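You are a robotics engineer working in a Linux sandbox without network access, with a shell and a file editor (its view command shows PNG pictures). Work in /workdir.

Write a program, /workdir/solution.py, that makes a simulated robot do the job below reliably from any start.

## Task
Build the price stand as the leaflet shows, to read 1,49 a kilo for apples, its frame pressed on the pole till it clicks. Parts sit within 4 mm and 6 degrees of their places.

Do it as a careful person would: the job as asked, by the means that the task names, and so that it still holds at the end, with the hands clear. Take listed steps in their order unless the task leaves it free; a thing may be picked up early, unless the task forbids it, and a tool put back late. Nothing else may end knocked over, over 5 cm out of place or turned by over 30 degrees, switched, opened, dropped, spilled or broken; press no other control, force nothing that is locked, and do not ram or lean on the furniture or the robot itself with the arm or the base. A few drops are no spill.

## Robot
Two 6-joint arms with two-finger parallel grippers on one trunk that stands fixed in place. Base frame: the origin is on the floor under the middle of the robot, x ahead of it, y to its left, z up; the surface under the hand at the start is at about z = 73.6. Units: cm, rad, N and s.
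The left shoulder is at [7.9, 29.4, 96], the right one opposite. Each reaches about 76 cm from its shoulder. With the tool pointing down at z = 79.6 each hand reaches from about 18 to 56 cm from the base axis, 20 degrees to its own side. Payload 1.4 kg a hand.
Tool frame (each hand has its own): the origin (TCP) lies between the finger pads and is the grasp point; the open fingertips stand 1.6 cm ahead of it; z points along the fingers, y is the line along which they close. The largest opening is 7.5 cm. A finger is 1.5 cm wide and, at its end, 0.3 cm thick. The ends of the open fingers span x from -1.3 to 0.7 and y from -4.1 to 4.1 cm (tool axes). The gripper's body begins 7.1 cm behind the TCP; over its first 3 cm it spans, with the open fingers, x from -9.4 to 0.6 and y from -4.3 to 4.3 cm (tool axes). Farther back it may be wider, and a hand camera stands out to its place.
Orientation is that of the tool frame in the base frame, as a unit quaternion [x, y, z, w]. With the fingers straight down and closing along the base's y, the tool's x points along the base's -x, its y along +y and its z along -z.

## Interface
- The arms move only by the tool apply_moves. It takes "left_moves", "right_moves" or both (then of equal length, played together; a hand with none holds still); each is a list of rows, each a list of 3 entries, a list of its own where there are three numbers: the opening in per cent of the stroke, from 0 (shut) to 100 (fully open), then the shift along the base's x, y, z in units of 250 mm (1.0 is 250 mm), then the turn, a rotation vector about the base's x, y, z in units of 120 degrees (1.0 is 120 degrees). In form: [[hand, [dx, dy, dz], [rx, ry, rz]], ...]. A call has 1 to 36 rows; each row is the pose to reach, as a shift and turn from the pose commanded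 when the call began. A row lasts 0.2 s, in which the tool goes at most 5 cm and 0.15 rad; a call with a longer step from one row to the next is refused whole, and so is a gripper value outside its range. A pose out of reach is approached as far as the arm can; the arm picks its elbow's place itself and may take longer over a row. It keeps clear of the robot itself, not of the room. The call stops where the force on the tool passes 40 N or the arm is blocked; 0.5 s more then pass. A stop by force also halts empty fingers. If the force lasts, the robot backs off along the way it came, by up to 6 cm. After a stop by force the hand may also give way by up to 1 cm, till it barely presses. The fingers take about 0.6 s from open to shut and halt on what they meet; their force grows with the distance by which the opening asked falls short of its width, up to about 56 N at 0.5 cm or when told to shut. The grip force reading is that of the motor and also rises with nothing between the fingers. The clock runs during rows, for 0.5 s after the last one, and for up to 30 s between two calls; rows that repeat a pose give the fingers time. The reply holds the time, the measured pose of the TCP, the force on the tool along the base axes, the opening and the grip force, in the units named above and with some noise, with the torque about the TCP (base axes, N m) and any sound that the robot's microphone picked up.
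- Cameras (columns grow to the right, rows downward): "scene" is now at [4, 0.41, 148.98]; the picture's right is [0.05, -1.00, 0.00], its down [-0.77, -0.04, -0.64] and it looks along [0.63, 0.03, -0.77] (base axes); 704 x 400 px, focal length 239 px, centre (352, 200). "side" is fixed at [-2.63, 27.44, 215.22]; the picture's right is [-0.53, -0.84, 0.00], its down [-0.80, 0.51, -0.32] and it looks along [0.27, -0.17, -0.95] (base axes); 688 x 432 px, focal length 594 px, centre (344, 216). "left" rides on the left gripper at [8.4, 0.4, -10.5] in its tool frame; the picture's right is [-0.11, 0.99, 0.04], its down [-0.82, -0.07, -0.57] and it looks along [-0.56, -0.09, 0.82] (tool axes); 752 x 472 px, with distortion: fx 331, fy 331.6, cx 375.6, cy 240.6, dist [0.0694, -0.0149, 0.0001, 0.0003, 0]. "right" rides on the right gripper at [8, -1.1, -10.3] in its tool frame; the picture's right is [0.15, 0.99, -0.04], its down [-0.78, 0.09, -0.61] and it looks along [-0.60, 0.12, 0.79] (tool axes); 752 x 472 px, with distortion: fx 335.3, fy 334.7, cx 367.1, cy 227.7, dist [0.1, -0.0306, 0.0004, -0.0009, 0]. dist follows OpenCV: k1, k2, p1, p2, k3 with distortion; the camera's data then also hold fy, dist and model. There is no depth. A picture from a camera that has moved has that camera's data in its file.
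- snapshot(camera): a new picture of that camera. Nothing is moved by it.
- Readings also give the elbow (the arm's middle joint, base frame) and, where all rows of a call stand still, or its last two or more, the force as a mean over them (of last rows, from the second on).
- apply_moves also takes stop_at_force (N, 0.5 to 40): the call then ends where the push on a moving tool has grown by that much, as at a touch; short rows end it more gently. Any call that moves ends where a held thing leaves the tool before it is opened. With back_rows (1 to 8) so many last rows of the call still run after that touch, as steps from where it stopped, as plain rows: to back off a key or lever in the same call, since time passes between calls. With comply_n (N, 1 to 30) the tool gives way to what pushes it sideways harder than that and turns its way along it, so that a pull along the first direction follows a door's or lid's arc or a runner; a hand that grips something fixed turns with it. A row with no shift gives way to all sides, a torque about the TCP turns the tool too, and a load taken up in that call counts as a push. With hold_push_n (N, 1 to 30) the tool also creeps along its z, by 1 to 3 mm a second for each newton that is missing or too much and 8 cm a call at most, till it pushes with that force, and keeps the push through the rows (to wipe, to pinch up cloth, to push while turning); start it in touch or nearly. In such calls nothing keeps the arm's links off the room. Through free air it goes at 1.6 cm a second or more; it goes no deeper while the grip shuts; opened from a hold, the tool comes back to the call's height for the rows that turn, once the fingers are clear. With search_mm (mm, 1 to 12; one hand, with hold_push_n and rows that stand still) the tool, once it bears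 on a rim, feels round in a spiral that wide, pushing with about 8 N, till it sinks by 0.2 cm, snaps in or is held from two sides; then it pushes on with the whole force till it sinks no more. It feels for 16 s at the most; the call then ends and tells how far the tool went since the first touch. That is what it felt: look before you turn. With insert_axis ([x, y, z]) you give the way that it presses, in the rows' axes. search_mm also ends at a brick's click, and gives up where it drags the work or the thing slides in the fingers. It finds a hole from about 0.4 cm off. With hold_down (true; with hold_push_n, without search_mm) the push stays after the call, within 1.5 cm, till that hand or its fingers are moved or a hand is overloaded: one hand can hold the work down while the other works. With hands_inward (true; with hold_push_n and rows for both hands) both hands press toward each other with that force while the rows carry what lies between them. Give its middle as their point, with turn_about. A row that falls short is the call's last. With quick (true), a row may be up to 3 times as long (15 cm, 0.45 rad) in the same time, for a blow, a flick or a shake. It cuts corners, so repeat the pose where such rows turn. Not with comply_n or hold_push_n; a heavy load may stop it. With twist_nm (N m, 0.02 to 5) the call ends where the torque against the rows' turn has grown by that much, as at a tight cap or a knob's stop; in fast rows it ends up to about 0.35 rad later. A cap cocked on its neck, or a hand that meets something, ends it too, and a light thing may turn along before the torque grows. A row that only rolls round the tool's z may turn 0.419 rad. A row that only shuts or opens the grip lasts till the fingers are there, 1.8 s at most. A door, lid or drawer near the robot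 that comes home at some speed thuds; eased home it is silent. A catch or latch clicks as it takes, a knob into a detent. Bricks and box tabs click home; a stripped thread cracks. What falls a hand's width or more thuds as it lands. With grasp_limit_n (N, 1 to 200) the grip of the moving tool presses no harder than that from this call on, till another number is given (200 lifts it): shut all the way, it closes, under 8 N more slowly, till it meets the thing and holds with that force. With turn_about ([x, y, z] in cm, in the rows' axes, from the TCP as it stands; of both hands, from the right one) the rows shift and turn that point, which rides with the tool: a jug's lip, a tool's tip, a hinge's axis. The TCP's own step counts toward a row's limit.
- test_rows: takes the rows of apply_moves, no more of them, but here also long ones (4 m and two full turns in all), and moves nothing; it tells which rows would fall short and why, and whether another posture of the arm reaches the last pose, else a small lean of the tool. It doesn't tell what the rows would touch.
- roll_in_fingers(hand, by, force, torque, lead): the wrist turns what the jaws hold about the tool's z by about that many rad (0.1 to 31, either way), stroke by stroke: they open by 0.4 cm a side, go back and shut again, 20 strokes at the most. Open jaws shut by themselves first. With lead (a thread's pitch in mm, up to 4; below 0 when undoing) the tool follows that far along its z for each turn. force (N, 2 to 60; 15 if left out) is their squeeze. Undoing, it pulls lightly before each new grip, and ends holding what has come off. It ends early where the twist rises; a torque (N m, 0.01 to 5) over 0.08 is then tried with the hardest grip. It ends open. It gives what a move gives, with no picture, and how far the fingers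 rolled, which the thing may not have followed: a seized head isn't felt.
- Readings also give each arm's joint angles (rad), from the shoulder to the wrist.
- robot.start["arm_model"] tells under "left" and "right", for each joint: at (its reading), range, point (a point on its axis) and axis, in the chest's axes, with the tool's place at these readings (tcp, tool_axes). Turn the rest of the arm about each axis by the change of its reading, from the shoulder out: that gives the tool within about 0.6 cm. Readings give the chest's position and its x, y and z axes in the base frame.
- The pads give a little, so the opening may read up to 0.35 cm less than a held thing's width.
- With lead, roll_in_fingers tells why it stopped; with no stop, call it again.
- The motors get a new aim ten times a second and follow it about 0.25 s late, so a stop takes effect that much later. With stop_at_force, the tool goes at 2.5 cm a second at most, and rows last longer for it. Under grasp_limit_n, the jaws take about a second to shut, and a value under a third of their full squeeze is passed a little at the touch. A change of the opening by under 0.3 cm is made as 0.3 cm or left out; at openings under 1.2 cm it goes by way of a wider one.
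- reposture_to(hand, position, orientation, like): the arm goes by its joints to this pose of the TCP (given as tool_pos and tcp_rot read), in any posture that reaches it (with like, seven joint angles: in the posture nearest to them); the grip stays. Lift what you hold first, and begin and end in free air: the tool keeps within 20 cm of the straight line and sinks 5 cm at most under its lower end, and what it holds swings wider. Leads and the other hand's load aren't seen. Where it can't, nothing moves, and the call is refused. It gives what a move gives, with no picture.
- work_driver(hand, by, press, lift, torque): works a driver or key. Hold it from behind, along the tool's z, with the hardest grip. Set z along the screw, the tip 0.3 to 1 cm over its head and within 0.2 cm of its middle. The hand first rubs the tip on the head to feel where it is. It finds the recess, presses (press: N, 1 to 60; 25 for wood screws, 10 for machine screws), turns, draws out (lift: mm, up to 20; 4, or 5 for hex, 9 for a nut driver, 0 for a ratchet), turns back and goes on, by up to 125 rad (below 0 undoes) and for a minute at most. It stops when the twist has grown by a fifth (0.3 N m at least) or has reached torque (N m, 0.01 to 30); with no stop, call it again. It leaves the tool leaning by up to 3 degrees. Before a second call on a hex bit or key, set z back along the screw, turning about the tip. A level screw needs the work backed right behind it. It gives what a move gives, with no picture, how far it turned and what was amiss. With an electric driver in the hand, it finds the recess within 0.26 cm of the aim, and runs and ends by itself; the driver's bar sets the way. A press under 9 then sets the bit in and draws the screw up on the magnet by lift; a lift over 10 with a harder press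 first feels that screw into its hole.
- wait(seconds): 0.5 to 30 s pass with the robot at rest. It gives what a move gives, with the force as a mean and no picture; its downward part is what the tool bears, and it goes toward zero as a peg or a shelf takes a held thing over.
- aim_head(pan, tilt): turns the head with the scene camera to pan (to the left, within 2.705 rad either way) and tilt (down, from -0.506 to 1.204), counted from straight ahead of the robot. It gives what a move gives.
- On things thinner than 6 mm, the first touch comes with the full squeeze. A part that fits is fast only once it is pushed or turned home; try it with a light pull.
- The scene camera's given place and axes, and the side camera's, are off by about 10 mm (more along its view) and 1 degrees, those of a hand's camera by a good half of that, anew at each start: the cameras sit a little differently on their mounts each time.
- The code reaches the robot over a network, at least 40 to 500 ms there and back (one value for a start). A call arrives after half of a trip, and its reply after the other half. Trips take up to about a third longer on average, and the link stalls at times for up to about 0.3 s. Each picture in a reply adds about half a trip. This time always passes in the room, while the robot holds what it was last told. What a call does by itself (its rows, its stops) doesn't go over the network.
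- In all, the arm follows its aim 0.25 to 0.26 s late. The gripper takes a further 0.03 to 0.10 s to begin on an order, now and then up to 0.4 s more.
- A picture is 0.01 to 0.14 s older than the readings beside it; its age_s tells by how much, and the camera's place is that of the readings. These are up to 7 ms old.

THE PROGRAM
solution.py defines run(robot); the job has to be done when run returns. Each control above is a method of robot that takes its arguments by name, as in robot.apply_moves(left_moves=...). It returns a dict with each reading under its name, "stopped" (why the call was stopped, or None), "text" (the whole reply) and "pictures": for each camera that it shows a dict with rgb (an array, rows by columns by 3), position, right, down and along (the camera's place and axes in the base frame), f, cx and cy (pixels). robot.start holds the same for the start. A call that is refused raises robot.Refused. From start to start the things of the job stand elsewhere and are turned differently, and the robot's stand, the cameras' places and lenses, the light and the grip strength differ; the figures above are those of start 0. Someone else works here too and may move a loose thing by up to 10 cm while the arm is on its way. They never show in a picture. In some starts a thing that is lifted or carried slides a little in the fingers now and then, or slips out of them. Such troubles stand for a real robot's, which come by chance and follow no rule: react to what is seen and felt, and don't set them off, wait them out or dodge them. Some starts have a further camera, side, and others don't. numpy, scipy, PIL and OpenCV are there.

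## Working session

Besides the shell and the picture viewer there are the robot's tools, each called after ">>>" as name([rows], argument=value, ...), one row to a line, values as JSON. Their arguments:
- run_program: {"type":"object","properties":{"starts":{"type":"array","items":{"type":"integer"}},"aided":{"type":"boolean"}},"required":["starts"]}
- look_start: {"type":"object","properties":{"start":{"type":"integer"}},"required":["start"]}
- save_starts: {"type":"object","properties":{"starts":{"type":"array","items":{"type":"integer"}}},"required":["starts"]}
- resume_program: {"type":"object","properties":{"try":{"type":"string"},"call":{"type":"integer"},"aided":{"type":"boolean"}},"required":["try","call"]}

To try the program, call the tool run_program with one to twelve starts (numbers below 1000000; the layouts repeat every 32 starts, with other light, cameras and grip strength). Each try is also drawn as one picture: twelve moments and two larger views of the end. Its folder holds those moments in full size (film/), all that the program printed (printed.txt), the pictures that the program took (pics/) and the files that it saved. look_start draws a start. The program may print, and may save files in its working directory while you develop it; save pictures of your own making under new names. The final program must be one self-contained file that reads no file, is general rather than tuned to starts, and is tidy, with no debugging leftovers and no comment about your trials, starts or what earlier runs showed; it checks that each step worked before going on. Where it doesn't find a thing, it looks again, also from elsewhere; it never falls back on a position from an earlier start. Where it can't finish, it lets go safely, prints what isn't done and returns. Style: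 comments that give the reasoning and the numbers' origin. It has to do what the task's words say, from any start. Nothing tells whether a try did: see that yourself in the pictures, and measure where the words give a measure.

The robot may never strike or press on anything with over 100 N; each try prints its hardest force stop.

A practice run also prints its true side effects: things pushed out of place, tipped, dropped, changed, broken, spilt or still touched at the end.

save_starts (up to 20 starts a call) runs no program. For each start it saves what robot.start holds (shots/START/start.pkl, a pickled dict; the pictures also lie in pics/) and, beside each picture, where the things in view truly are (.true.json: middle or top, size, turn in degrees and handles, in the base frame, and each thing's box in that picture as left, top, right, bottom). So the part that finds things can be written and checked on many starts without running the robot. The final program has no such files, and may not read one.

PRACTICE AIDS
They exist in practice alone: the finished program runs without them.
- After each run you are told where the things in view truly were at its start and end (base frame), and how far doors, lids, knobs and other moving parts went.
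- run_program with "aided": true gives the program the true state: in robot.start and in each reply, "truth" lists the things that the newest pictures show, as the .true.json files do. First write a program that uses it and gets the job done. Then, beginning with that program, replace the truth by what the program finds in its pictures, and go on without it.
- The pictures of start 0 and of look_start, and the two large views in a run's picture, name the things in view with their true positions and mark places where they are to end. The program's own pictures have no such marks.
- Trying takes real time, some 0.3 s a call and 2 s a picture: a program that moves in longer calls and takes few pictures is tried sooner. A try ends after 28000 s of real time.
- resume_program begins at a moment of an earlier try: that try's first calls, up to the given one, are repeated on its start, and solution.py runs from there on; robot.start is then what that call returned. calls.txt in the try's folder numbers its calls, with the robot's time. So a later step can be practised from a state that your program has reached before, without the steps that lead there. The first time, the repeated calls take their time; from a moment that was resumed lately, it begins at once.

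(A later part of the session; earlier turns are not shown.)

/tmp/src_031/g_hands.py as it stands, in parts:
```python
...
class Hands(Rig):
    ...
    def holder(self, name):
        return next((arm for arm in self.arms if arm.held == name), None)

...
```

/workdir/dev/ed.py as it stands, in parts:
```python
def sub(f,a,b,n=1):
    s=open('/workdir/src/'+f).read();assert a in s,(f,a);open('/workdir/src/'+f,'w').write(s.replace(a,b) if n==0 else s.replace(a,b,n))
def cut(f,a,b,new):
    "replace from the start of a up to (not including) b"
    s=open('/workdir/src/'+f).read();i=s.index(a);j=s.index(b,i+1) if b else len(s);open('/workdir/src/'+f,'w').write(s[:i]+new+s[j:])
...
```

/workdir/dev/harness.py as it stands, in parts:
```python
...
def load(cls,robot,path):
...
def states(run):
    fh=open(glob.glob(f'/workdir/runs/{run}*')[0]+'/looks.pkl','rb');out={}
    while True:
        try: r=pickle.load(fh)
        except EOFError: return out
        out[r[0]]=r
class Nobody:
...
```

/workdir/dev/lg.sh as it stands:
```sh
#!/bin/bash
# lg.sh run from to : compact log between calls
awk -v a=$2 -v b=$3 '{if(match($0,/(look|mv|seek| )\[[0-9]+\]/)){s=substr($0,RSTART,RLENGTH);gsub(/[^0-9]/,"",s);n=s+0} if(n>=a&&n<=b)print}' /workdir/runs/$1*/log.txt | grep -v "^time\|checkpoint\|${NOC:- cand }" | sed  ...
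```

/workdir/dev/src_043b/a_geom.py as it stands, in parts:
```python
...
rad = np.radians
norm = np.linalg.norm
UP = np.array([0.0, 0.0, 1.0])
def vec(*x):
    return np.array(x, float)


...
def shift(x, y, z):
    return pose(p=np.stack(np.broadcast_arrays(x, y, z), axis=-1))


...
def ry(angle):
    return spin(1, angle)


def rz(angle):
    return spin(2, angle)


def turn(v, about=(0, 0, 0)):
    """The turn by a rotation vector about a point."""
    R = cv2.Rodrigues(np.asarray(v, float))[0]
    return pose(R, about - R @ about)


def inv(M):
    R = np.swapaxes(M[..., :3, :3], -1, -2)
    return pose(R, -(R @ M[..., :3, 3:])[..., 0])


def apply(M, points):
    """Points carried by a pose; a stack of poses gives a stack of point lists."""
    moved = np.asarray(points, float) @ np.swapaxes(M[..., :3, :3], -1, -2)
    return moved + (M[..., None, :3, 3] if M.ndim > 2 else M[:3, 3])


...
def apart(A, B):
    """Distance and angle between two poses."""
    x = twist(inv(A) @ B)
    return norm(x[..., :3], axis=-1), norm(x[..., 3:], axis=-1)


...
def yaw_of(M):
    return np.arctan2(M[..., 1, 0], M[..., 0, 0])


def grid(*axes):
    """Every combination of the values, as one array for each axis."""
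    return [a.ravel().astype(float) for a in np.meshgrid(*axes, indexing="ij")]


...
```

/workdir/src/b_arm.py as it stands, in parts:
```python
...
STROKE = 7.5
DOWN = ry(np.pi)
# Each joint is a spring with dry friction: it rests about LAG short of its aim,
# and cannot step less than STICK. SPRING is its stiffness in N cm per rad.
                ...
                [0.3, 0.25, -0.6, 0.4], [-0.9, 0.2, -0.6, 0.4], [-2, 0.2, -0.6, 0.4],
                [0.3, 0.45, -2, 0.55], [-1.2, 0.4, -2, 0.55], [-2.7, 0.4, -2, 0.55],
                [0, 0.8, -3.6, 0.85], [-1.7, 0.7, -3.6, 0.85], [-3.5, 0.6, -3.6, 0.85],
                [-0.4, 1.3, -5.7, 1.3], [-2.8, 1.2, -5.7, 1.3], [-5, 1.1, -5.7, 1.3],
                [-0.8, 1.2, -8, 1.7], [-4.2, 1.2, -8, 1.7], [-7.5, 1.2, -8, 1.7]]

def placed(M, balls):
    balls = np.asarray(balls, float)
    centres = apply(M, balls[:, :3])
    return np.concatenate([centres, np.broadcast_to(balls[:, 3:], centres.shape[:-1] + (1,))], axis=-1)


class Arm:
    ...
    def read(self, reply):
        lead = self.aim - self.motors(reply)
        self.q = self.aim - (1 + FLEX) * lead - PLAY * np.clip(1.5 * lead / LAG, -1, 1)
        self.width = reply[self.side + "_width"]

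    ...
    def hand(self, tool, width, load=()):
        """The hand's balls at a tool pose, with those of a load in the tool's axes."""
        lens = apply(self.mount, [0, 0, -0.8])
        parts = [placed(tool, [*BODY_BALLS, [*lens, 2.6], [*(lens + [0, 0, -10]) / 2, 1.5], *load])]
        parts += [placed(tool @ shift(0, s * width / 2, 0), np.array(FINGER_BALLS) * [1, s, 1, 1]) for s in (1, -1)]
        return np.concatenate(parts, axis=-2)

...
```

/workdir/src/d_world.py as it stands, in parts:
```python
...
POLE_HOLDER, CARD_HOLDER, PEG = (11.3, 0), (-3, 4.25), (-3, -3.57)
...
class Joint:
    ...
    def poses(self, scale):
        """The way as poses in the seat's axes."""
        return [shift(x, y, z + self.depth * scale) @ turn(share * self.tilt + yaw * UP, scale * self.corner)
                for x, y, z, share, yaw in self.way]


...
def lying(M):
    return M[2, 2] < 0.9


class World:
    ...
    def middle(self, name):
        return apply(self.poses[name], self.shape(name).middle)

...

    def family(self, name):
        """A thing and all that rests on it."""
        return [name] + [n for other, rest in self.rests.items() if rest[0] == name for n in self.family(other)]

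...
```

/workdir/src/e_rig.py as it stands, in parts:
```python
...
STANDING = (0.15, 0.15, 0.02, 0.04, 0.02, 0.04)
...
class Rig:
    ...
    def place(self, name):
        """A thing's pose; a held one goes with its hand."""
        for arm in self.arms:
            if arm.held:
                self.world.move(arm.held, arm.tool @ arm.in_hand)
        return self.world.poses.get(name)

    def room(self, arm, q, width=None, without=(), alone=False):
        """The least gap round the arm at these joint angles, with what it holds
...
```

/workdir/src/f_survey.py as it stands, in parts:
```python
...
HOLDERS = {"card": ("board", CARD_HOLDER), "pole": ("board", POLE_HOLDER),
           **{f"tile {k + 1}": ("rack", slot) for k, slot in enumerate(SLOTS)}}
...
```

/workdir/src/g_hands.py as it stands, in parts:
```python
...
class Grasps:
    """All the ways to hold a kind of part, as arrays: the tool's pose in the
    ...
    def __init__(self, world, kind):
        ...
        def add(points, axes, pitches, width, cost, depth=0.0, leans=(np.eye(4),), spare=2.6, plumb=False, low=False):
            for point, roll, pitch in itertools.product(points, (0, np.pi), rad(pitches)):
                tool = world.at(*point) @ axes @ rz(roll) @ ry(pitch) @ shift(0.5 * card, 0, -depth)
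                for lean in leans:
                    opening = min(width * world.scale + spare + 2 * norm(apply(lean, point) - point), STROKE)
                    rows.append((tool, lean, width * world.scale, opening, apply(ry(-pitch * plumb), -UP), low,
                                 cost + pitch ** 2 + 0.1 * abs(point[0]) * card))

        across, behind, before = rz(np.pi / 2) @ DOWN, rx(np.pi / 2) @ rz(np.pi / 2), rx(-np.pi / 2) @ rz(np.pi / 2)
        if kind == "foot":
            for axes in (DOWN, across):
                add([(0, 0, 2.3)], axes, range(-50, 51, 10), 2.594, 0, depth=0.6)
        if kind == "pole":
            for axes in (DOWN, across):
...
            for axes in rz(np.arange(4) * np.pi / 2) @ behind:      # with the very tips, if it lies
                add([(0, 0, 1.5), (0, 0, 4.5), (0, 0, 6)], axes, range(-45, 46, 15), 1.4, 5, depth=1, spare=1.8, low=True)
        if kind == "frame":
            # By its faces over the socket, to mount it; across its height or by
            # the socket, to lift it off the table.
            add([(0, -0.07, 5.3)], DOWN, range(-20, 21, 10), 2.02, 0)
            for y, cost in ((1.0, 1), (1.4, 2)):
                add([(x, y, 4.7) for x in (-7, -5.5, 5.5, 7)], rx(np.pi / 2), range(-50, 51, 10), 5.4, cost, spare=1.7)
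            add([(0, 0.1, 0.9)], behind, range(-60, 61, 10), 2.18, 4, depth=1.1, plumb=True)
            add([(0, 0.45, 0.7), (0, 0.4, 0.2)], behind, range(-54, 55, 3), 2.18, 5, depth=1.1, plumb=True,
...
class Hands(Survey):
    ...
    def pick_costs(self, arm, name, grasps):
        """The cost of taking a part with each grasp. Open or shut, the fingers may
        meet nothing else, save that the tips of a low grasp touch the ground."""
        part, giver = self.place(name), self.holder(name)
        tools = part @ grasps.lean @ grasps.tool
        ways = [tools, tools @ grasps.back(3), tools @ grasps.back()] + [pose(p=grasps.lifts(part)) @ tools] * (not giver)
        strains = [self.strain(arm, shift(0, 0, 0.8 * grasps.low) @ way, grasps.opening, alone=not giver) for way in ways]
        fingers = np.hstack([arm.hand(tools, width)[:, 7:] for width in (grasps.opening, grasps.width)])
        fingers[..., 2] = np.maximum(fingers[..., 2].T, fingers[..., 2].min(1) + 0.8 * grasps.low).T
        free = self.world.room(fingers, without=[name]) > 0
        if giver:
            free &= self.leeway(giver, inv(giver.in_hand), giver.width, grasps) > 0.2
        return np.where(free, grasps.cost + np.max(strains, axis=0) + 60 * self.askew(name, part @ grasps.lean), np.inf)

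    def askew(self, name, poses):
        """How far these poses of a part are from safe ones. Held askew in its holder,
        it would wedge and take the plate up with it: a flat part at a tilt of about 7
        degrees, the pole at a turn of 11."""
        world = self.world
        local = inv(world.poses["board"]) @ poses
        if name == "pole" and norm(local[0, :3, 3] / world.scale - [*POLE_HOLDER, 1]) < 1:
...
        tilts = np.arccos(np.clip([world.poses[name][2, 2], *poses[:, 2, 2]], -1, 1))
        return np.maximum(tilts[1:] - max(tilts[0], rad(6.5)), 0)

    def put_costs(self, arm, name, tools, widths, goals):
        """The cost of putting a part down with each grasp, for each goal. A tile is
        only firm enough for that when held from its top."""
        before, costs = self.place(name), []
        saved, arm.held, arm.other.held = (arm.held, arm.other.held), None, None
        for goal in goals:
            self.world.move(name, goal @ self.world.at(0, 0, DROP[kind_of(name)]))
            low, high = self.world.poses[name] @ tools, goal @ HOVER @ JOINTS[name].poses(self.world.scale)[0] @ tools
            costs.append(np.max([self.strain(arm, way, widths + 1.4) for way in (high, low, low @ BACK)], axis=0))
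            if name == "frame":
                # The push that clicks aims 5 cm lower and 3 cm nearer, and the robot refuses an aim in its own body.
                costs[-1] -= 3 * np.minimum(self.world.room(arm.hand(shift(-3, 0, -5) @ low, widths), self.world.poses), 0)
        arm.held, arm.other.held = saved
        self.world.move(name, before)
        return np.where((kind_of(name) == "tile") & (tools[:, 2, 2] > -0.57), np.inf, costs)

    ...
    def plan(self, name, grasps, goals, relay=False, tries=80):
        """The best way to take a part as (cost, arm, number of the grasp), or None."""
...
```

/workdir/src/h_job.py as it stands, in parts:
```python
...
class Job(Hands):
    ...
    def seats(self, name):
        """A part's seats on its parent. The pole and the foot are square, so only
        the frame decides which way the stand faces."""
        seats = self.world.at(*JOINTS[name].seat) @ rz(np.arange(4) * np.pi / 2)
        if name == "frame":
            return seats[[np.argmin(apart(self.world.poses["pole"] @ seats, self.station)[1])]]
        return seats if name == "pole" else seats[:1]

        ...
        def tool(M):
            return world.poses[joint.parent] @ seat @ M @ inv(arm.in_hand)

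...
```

View /workdir/pics/m.png

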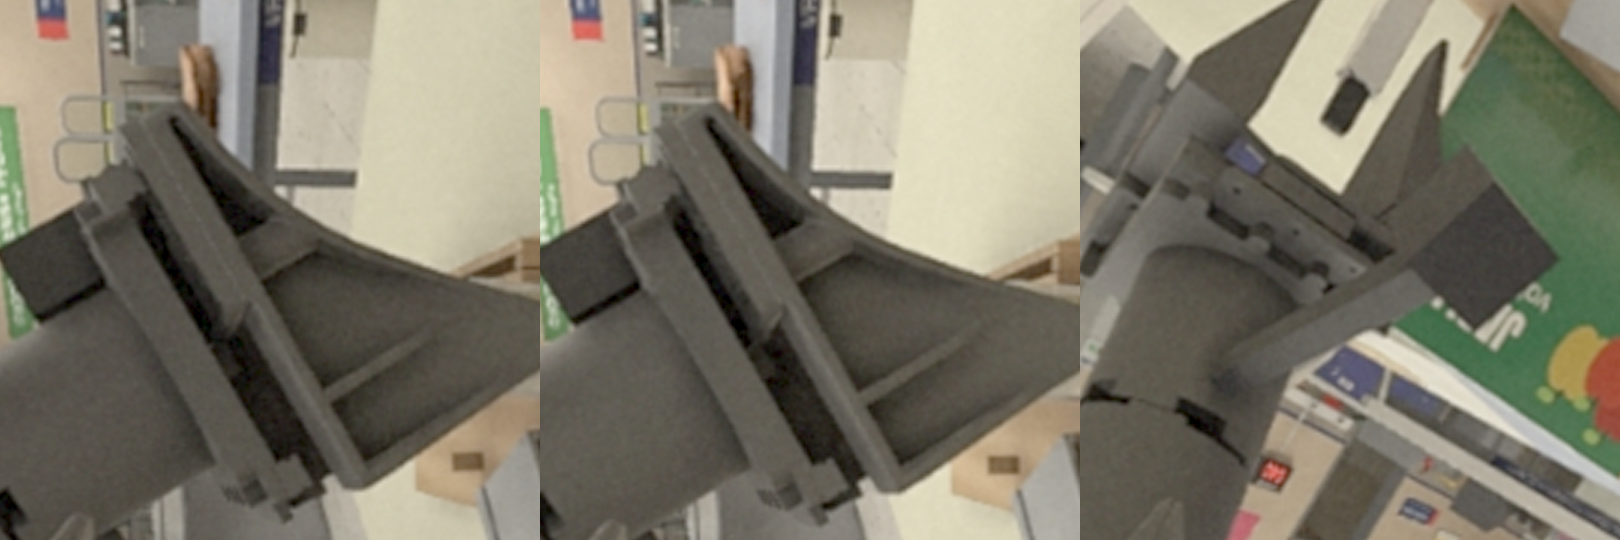

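```bash
cd /workdir && cat > dev/hullgap.py <<'EOF'
exec(open('/workdir/dev/replay.py').read())
NEW=np.array([[-4,0.5,-2,0.55],[-5.5,0.8,-3.6,0.85],[-7.5,1.1,-5.7,1.2]]);out=[]
for d in sorted(sum((glob.glob(f'/workdir/runs/{r}_start*') for r in sys.argv[1:]),[])):
    r=d.split('/')[-1]
    for n,rec in states(r).items():
        if n<12: continue
        g=load(Job,Nobody(),rec[1]);g.place(None);a=getattr(g,rec[2][0])
        B=np.concatenate([placed(a.tool@shift(0,s*a.width/2,0),NEW*[1,s,1,1]) for s in (1,-1)])
        for name in g.world.poses:
            if name!=a.held and norm(g.world.middle(name)-a.tool[:3,3])<25: out.append((round(float(g.world.room(B,only=[name])),2),r[:3]+'/'+r[9:],n,name,list(rec[4])))
out.sort()
for o in out[:25]: print(*o)
EOF
python3 dev/hullgap.py 046 049 051
```

```text
-0.47 051/499 41 card ['pole']
0.08 049/474 258 frame ['tile nine']
0.22 049/474 16 card ['pole']
0.47 049/470 81 card ['frame']
0.52 046/433 254 tile one ['tile four', 'frame']
0.53 049/471 336 frame ['card']
0.53 049/471 336 tile one ['card']
0.67 049/471 18 card ['pole']
0.68 049/474 291 frame ['tile kilo']
0.69 049/477 39 card ['pole']
0.7 051/503 17 card ['pole']
0.76 046/431 37 card ['pole']
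0.76 049/474 129 frame ['frame']
0.84 046/433 355 card ['card']
0.86 051/500 36 card ['pole']
0.87 046/431 83 frame ['frame']
0.92 046/425 50 card ['pole']
0.96 046/417 130 frame ['frame']
1.0 051/488 85 frame ['frame']
1.01 046/431 271 card ['card']
1.02 049/470 72 card ['frame']
1.02 049/479 103 frame ['frame']
1.03 046/418 79 frame ['frame']
1.03 046/433 98 frame ['frame']
1.04 051/497 69 frame ['frame']
```

```bash
cd /workdir && cat > /tmp/e.py <<'EOF'
exec(open('/workdir/dev/ed.py').read())
sub('b_arm.py','''[-2.7, 0.4, -2, 0.55],
''','''[-2.7, 0.4, -2, 0.55], [-4, 0.5, -2, 0.55],
''')
sub('b_arm.py','''[-3.5, 0.6, -3.6, 0.85],
''','''[-3.5, 0.6, -3.6, 0.85], [-5.5, 0.8, -3.6, 0.85],
''')
sub('b_arm.py','''[-5, 1.1, -5.7, 1.3],
''','''[-5, 1.1, -5.7, 1.3], [-7.5, 1.1, -5.7, 1.2],
''')
sub('d_world.py','''    def family(self, name):
''','''    def wobbly(self, name):
        """Whether a part stands outside the holders, where a touch topples it."""
        return self.rests[name][1] is STANDING and not any(
            norm(self.poses[name][:3, 3] - apply(self.poses[plate], self.scale * vec(*spot, 1))) < 0.7
            for plate, spot in HOLDERS.values())

    def family(self, name):
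''')
sub('g_hands.py','''        return np.where(free, grasps.cost + np.max(strains, axis=0) + 60 * self.askew(name, part @ grasps.lean), np.inf)
''','''        risk = 60 * self.askew(name, part @ grasps.lean)
        for other in filter(self.world.wobbly, set(self.world.poses) - {name}):
            gap = self.world.room(np.hstack([arm.hand(way, grasps.opening) for way in ways]), only=[other])
            risk += 3 * np.maximum(2.5 - gap, 0) ** 2
        return np.where(free, grasps.cost + np.max(strains, axis=0) + risk, np.inf)
''')
sub('g_hands.py','''        local = inv(world.poses["board"]) @ poses
        if name == "pole" and norm(local[0, :3, 3] / world.scale - [*POLE_HOLDER, 1]) < 1:
            return np.maximum(np.arcsin(abs(local[:, :2, 0]).min(1)) - rad(5), 0)
''','''        if name == "pole" and not (lying(poses[0]) or world.wobbly(name)):
            return np.maximum(np.arcsin(abs((inv(world.poses["board"]) @ poses)[:, :2, 0]).min(1)) - rad(5), 0)
''')
sub('g_hands.py','''                add([(0, 0, 5.8)], axes, range(-90, 91, 15), 1.4, 0, leans=rz(rad(range(-12, 13, 6))))
''','''                add([(0, 0, 5.8)], axes, range(-90, 91, 15), 1.4, 0, leans=rz(rad(range(-12, 13, 6))))
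                add([(0, 0, 6)], axes, range(-60, 61, 10), 1.4, 1.5, depth=0.7, leans=rz(rad(range(-12, 13, 6))), spare=1.2)
''')
EOF
python3 /tmp/e.py; cat > dev/polepick.py <<'EOF'
exec(open('/workdir/dev/replay.py').read())
for d in sorted(sum((glob.glob(f'/workdir/runs/{r}*') for r in sys.argv[1:]),[])):
    if not os.path.exists(d+'/state_before_pole.pkl'): continue
    g=load(Job,Nobody(),d+'/state_before_pole.pkl');w=g.world
    if g.holder('pole'): continue
    wob=[n for n in w.poses if w.wobbly(n)];G=Grasps(w,'pole');t=time.time()
    for g.daring in (0,.5,1):
        p=g.plan('pole',G,w.poses['foot']@g.seats('pole'))
        if p: break
    if not p: print(d[14:],'none');continue
    c,a,i=p;T=w.poses['pole']@G.lean[i]@G.tool[i]
    print(d[14:].replace('_start','/'),int(d.split('start')[1])%32,*wob,'d%.1f c%.1f %s lean %.0f pitch %.0f open %.1f cardgap %.1f'%(g.daring,c,a.side[0],np.degrees(yaw_of(G.lean[i])),np.degrees(np.arccos(-T[2,2])),G.opening[i],w.room(a.hand(T,G.opening[i]),only=['card'])),flush=True)
EOF
(python3 dev/polepick.py 051 044 > /tmp/f1.txt 2>&1 & python3 dev/polepick.py 046 049 > /tmp/f2.txt 2>&1; wait); cat /tmp/f1.txt /tmp/f2.txt | sort -k2 -n | paste - -
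```

```text
046/416 0 tile kilo d0.0 c3.7 l lean 6 pitch 15 open 3.9 cardgap 1.1	046/417 1 tile nine d0.0 c2.1 l lean 0 pitch 30 open 4.0 cardgap 1.8
046/418 2 d0.0 c4.0 l lean 6 pitch 15 open 4.0 cardgap 1.0	046/419 3 d0.0 c1.9 l lean 0 pitch 30 open 4.0 cardgap 2.1
046/420 4 pole d0.0 c2.1 l lean 0 pitch 30 open 3.9 cardgap 0.9	046/421 5 d0.0 c2.1 l lean 0 pitch 29 open 4.0 cardgap 1.9
044/390 6 pole d0.0 c2.1 l lean 0 pitch 30 open 4.1 cardgap 1.2	051/486 6 pole d0.0 c2.1 l lean 0 pitch 30 open 4.0 cardgap 1.2
044/391 7 d0.0 c4.0 l lean 6 pitch 15 open 3.9 cardgap 0.9	046/424 8 d0.0 c3.9 l lean 6 pitch 16 open 3.9 cardgap 1.0
051/488 8 d0.0 c3.9 l lean 6 pitch 15 open 3.9 cardgap 1.0	046/425 9 d0.0 c2.0 l lean 0 pitch 15 open 4.0 cardgap 1.3
044/394 10 d0.0 c3.8 l lean 6 pitch 16 open 4.1 cardgap 1.6	051/490 10 d0.0 c3.9 l lean 6 pitch 15 open 4.1 cardgap 1.6
049/459 11 tile kilo d0.0 c3.2 l lean 0 pitch 15 open 3.9 cardgap 1.5	044/396 12 d0.0 c1.9 l lean 0 pitch 15 open 4.0 cardgap 1.0
049/461 13 d0.0 c4.2 l lean 6 pitch 16 open 4.0 cardgap 1.6	049/462 14 d0.0 c2.0 l lean 0 pitch 15 open 4.0 cardgap 1.4
051/494 14 d0.0 c3.7 l lean 6 pitch 15 open 4.0 cardgap 1.2	044/399 15 d0.0 c1.9 l lean 0 pitch 15 open 4.0 cardgap 1.0
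046/431 15 d0.0 c3.9 l lean -6 pitch 15 open 4.0 cardgap 1.1	044/400 16 d0.0 c3.8 l lean 6 pitch 15 open 4.1 cardgap 1.6
044/401 17 d0.0 c2.1 l lean 0 pitch 30 open 4.0 cardgap 1.8	046/433 17 d0.0 c2.0 l lean 0 pitch 30 open 4.0 cardgap 1.9
051/497 17 d0.0 c1.9 l lean 0 pitch 30 open 4.0 cardgap 1.9	049/466 18 d0.0 c3.8 l lean 6 pitch 15 open 4.0 cardgap 1.4
044/403 19 card pole d0.0 c14.8 l lean -6 pitch 15 open 3.9 cardgap 0.9	051/499 19 card pole d0.0 c16.5 l lean 0 pitch 58 open 2.5 cardgap 0.5
044/404 20 pole d0.0 c2.0 l lean 0 pitch 30 open 4.1 cardgap 1.2	046/436 20 pole d0.0 c2.2 l lean 0 pitch 31 open 4.1 cardgap 1.0
051/500 20 pole d0.0 c2.0 l lean 0 pitch 30 open 4.1 cardgap 1.0	049/469 21 d0.0 c2.6 l lean 0 pitch 45 open 4.0 cardgap 3.3
049/470 22 d0.0 c1.6 l lean 0 pitch 15 open 4.1 cardgap 1.2	049/471 23 card d0.0 c1.8 l lean 0 pitch 0 open 3.9 cardgap 2.7
051/503 23 card d0.0 c1.9 l lean 0 pitch 0 open 4.0 cardgap 2.5	049/472 24 d0.0 c1.6 l lean 0 pitch 15 open 4.0 cardgap 1.2
044/409 25 d0.0 c1.8 l lean 0 pitch 15 open 3.9 cardgap 1.0	051/505 25 d0.0 c2.4 l lean 0 pitch 15 open 3.9 cardgap 1.2
049/474 26 pole d0.0 c2.2 l lean 0 pitch 46 open 3.9 cardgap 1.3	044/411 27 d0.0 c1.9 l lean 0 pitch 29 open 3.9 cardgap 1.8
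049/476 28 d0.0 c1.7 l lean 0 pitch 0 open 3.9 cardgap 2.4	049/477 29 d0.0 c2.0 l lean 0 pitch 15 open 4.0 cardgap 1.3
051/511 31 pole d0.0 c1.9 l lean 0 pitch 26 open 4.1 cardgap 2.0	
```

```bash
cd /workdir && cat > /tmp/e.py <<'EOF'
exec(open('/workdir/dev/ed.py').read())
sub('g_hands.py','''                add([(0, 0, 6)], axes, range(-60, 61, 10), 1.4, 1.5, depth=0.7, leans=rz(rad(range(-12, 13, 6))), spare=1.2)
''','''                # If it stands free close to the card, with the hand tilted away from that.
                add([(0, 0, 6)], axes, range(-60, 61, 10), 1.4, 1.5, depth=0.7, spare=1.5,
                    leans=[turn(tilt * axes[:3, 0] + yaw * UP, 6 * UP) for tilt, yaw in zip(*grid(*[rad([-14, 0, 14])] * 2))])
''')
sub('g_hands.py','''        if name == "pole" and not (lying(poses[0]) or world.wobbly(name)):
            return np.maximum(np.arcsin(abs((inv(world.poses["board"]) @ poses)[:, :2, 0]).min(1)) - rad(5), 0)
''','''        if name == "pole" and not (lying(world.poses[name]) or world.wobbly(name)):
            squares = world.poses["board"] @ rz(np.arange(4)[:, None] * np.pi / 2)
            return np.maximum(apart(squares, poses)[1].min(0) - rad(5), 0)
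''')
EOF
python3 /tmp/e.py; grep -n "def apart" -A6 src/a_geom.py;  python3 dev/polepick.py 051_start499 044_start403 043_start339 040_start179 051_start487 049_start479 051_start510
```

```text
86:def apart(A, B):
87-    """Distance and angle between two poses."""
88-    x = twist(inv(A) @ B)
89-    return norm(x[..., :3], axis=-1), norm(x[..., 3:], axis=-1)
90-
91-
92-def straight(A, B, step=1.0):
040/179 19 card pole d0.0 c17.9 l lean 0 pitch 14 open 2.8 cardgap 2.3
044/403 19 card pole d0.0 c14.8 l lean -6 pitch 15 open 3.9 cardgap 0.9
051/499 19 card pole d0.0 c16.6 l lean 0 pitch 12 open 2.8 cardgap 2.5
```

```bash
cd /workdir && cat > /tmp/e.py <<'EOF'
exec(open('/workdir/dev/ed.py').read())
cut('g_hands.py','''        if name == "pole" and not (lying(world''','''    def put_costs''','''        if lying(world.poses[name]) or world.wobbly(name) or self.holder(name):
            return 0
        if name == "pole":
            squares = world.poses["board"] @ rz(np.arange(4)[:, None] * np.pi / 2)
            return np.maximum(apart(squares, poses)[1].min(0) - rad(5), 0)
        return np.maximum(np.arcsin(norm(poses[:, :2, 2], axis=1)) - rad(6.5), 0)

''')
EOF
python3 /tmp/e.py; grep -n "def askew" -A16 src/g_hands.py;  python3 dev/polepick.py 051_start499 044_start403 040_start179 051_start490 049_start476; dev/lg.sh 051_start486 60 108 200 | grep -v "settle"
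```

```text
112:    def askew(self, name, poses):
113-        """How far these poses of a part are from safe ones. Held askew in its holder,
114-        it would wedge and take the plate up with it: a flat part at a tilt of about 7
115-        degrees, the pole at a turn of 11."""
116-        world = self.world
117-        if lying(world.poses[name]) or world.wobbly(name) or self.holder(name):
118-            return 0
119-        if name == "pole":
120-            squares = world.poses["board"] @ rz(np.arange(4)[:, None] * np.pi / 2)
121-            return np.maximum(apart(squares, poses)[1].min(0) - rad(5), 0)
122-        return np.maximum(np.arcsin(norm(poses[:, :2, 2], axis=1)) - rad(6.5), 0)
123-
124-    def put_costs(self, arm, name, tools, widths, goals):
125-        """The cost of putting a part down with each grasp, for each goal. A tile is
126-        only firm enough for that when held from its top."""
127-        before, costs = self.place(name), []
128-        saved, arm.held, arm.other.held = (arm.held, arm.other.held), None, None
040/179 19 card pole d0.0 c10.1 l lean 0 pitch 14 open 2.8 cardgap 2.3
044/403 19 card pole d0.0 c10.2 l lean 0 pitch 14 open 2.8 cardgap 2.3
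 mv[61] l grip 0.0 miss [0.0 0.1 0.0] F [0.6, -0.3, 0.2] w2.57
 mv[63] l trace 5.0 miss [-0.0 -0.0 0.0] F [0.1, -0.2, -2.1]
 look[65] l+r S[0.6] foot:0.87/0.9 pole:0.56/0.6 dl[0.0 -0.0 0.0 0.1 -0.1 0.1] dr[0. 0.0 -0.0 0.0 0.0 0.0] d_pole[0. -0. -0.0 0.1 -0.1 -0.7]
height -0.02
===== frame
 mv[66] l travel 28.5 miss [0.0 0.0 -0.0] F [0.1, -0.1, -2.4]
 mv[67] r travel 20.1 miss [-0.1 -0.0 -0.2] F [4.6, 4.0, -0.5]
 look[68] r S[0.64, 0.2] frame:0.6 dr[-0.0 -0.1 -0.1 0.9 -0.1 0.1] d_frame[-0.0 -0.0 -0.0 1.3 0.2 -0.5]
 mv[69] r trace 2.6 miss [-0.1 -0.2 -0.2] F [-0.2, -1.1, 1.3]
 look[70] r S[0.7] frame:0.7 dr[-0.0 -0.0 0.0 0.0 -0. -0.0] d_frame[-0.0 0.0 -0.0 0.1 0.0 0.3]
 mv[74] r trace 3.4 miss [0.0 -0.1 0.1] F [0.1, -0.8, 2.2]
 look[75] r S[0.6] frame:0.6 dr[-0.0 -0.0 -0. 0.1 0.0 0.0] d_frame[-0.1 0.0 -0.0 1.5 -0.0 0.4]
 mv[77] r grip 0.0 miss [0.0 0.0 -0.0] F [0.4, -0.1, 0.7] w5.67
 mv[79] r trace 3.0 miss [0.0 -0.0 0.2] F [-0.1, -0.5, -3.9]
 look[80] r S[0.7] frame:0.8 dr[0. -0. 0. 0. -0. -0.] d_frame[0.0 -0.1 -0.0 -0.1 -0.2 -0.2]
 mv[81] r travel 23.8 miss [0.0 0.0 0.1] F [3.5, -0.2, -1.3]
 look[82] r S[0.7] frame:0.8 dr[-0. -0. 0. 0. -0. -0.] d_frame[-0.0 0.0 0.0 -0.2 0.0 -0.4]
 mv[84] l travel 60.6 miss [0.0 -0.1 0.0] F [-1.9, 3.1, 0.3]
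 look[86] l+r S[0.44, 0.4] frame:0.49/0.8 dl[0.5 0.3 -0.2 -1.9 1.5 0.4] dr[0.4 0.4 -0.2 -1.2 -0.2 -0.1] d_frame[-0.4 0.3 -0.4 1.3 -0.0 0.2]
 mv[87] l trace 3.2 miss [-0.0 -0.0 0.1] F [-2.0, 1.4, 0.8]
 look[89] l+r S[0.36, 0.5] frame:0.53/0.8 dl[0.0 0.1 0.1 -0.3 0.0 0.0] dr[0.0 -0.0 -0.0 -0.0 0.0 -0.0] d_frame[-0.0 0.0 0.0 0.0 0.0 -0.0]
 mv[90] l trace 3.3 miss [-0.0 0.0 -0.] F [-2.5, 2.4, 0.1]
 look[92] l+r S[0.51, 0.5] frame:0.51/0.8 dl[0. 0.1 0.0 -0.2 -0.1 -0.4] dr[0.0 -0.0 -0.0 -0.1 0.1 0.0] d_frame[-0.0 0.0 0.0 0.3 0.0 0.1]
 mv[94] l grip 0.0 miss [0.0 0.0 0.0] F [-0.6, -0.3, 1.3] w2.23
 mv[96] r grip 0.0 miss [0.0 0. 0.2] F [-0.9, 1.2, 0.2] w5.67
 mv[98] r grip 0.0 miss [0.0 -0.0 -0.] F [0.0, 0.0, -0.9] w7.47
 mv[100] r trace 5.0 miss [0.2 -0.0 0.3] F [0.6, 0.4, -1.6]
 look[101] l S[0.56, 0.5] frame:0.5 dl[0. 0. -0. -0. 0. -0.] d_frame[-0.1 -0.0 -0.0 0.0 1.2 0.6]
 mv[102] r travel 38.7 miss [-0.0 -0.0 -0.2] F [0.5, 1.1, -2.0]
 mv[103] l travel 40.4 miss [-0.0 -0.0 0.0] F [2.4, 0.8, 0.1]
 mv[105] r travel 69.4 miss [0.1 0.0 0.2] F [-1.5, -3.3, 0.4]
 look[107] l+r S[0.32, 0.45, 0.13, 0.07, 0.08, 0.05, 0.04, 0.0] foot:0.90/0.2 pole:0.71/0.1 frame:0.60/0.5 dl[0. 0. 0. 0. 0. 0.] dr[0. 0. 0. 0. 0. 0.] d_frame[0. 0. 0. 0. 0. 0.] d_pole[0. 0. 0. 0. 0. 
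Trouble with the frame: the frame and the pole can't be seen where expected
===== frameTraceback (most recent call last):
  File "/workdir/dev/polepick.py", line 8, in <module>
    p=g.plan('pole',G,w.poses['foot']@g.seats('pole'))
  File "/workdir/src/g_hands.py", line 195, in plan
    picks, theirs = self.pick_costs(arm, name, grasps), onward[arm.other]
                    ~~~~~~~~~~~~~~~^^^^^^^^^^^^^^^^^^^
  File "/workdir/src/g_hands.py", line 106, in pick_costs
    risk = 60 * self.askew(name, part @ grasps.lean)
                ~~~~~~~~~~^^^^^^^^^^^^^^^^^^^^^^^^^^
  File "/workdir/src/g_hands.py", line 121, in askew
    return np.maximum(apart(squares, poses)[1].min(0) - rad(5), 0)
                      ~~~~~^^^^^^^^^^^^^^^^
  File "/workdir/src/a_geom.py", line 88, in apart
    x = twist(inv(A) @ B)
  File "/workdir/src/a_geom.py", line 79, in twist
    return np.concatenate([M[..., :3, 3], Rotation.from_matrix(M[..., :3, :3]).as_rotvec()], axis=-1)
                                          ~~~~~~~~~~~~~~~~~~~~^^^^^^^^^^^^^^^^
  File "scipy/spatial/transform/_rotation.pyx", line 1128, in scipy.spatial.transform._rotation.Rotation.from_matrix
ValueError: Expected `matrix` to have shape (3, 3) or (N, 3, 3), got (4, 896, 3, 3)
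```

```bash
cd /workdir && cat > /tmp/e.py <<'EOF'
exec(open('/workdir/dev/ed.py').read())
sub('g_hands.py','''            squares = world.poses["board"] @ rz(np.arange(4)[:, None] * np.pi / 2)
            return np.maximum(apart(squares, poses)[1].min(0) - rad(5), 0)
''','''            return np.maximum(np.min([apart(M, poses)[1] for M in world.poses["board"] @ QUARTERS], axis=0) - rad(5), 0)
''')
for f in ('g_hands.py','h_job.py'): sub(f,'rz(np.arange(4) * np.pi / 2)','QUARTERS',0)
sub('b_arm.py','DOWN = ry(np.pi)\n','DOWN, QUARTERS = ry(np.pi), rz(np.arange(4) * np.pi / 2)\n')
EOF
python3 /tmp/e.py; python3 dev/polepick.py 051_start499 051_start490 049_start476; python3 dev/ks2.py 380 051/486:86 051/486:101 051/486:107; grep "look\[1[01][78]\]" runs/051_start486/log.txt | cut -c1-200
```

```text
049/476 28 d0.0 c1.7 l lean 0 pitch 0 open 3.9 cardgap 2.4
051/490 10 d0.0 c3.9 l lean 6 pitch 15 open 4.1 cardgap 1.6
051/499 19 card pole d0.0 c10.9 l lean 0 pitch 12 open 2.8 cardgap 2.5
 look[107] l+r doubt[1.0, 1.0] 20.8s S[0.32, 0.45, 0.13, 0.07, 0.08, 0.05, 0.04, 0.08] foot:0.90/0.29 pole:0.71/0.16 frame:0.60/0.52 dl[0. 0. 0. 0. 0. 0.] dr[0. 0. 0. 0. 0. 0.] d_frame[0. 0. 0. 0. 0. 
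 look[118] l+r doubt[1.0, 1.0] 22.7s S[0.31, 0.45, 0.21, 0.2, 0.09, 0.05, 0.05, 0.11] foot:0.86/0.78 pole:0.69/0.00 frame:0.46/0.40 dl[0. 0. 0. 0. 0. 0.] dr[0. 0. 0. 0. 0. 0.] d_frame[0. 0. 0. 0. 0. 0
```

View /workdir/pics/m.png

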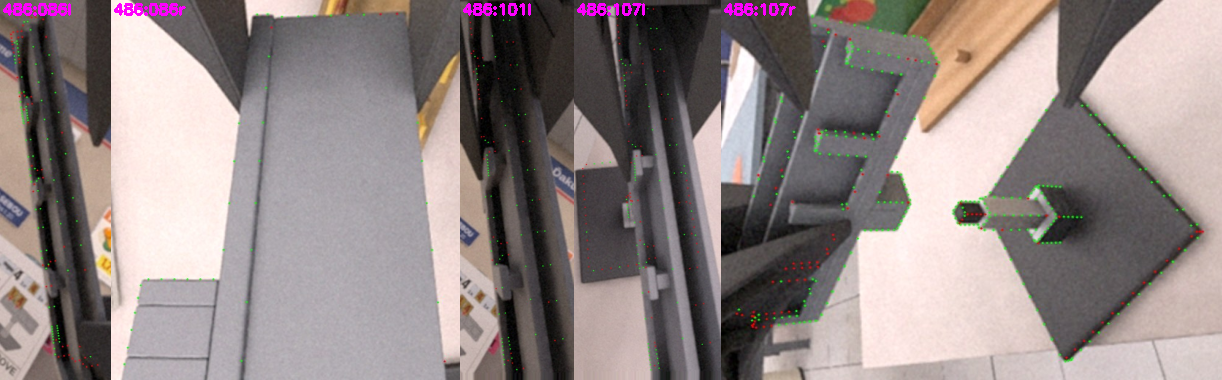

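```bash
cd /workdir && ls && ls dev && wc -l src/*.py && ls runs | tail -30
```

```text
__pycache__
dev
pics
runs
shots
solution.py
src
start0
tab.py
tab2.py
AB
an_joint.py
an_probe.py
armshape.py
bad.py
base0.py
base1.py
bias.py
build.sh
bundle.py
cardgap.py
crop.py
ed.py
err.py
err2.py
feas.py
feas2.py
feas3.py
feas4.py
fing0.py
fing1.py
fing2.py
flip.py
flip2.py
geo.py
geo_board.py
geo_foot.py
geo_frame.py
harness.py
heads.pkl
hullgap.py
ins.sh
kin.py
ks.py
ks2.py
lagfit.py
lg.sh
lib.py
lifts.py
mont.py
plan.py
polepick.py
poles.py
qual.py
quiet.py
raw.py
replay.py
resume.txt
rp.py
rs.py
scales.json
showdata.py
spiral.py
src_041
src_042
src_043b
src_old
stiff.py
sum.sh
sv0.py
sv1.py
sv2.py
sv3.py
sv4.py
sv5.py
sv6.py
sv7.py
top.py
tr.sh
truthworld.py
why.py
x_1.py
x_2.py
x_3.py
x_4.py
x_5.py
x_6.py
x_7.py
x_8.py
x_data.py
x_drop.py
x_fall.py
x_go.py
x_probe.py
   115 src/a_geom.py
   319 src/b_arm.py
   370 src/c_vision.py
   261 src/d_world.py
   269 src/e_rig.py
   362 src/f_survey.py
   304 src/g_hands.py
   301 src/h_job.py
  2301 total
049_start459
049_start461
049_start462
049_start466
049_start469
049_start470
049_start471
049_start472
049_start474
049_start476
049_start477
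049_start479
050_start480
050_start481
051_start486
051_start487
051_start488
051_start490
051_start494
051_start497
051_start499
051_start500
051_start503
051_start505
051_start510
051_start511
052_start503
053_start503
054_start503
055_start503
```

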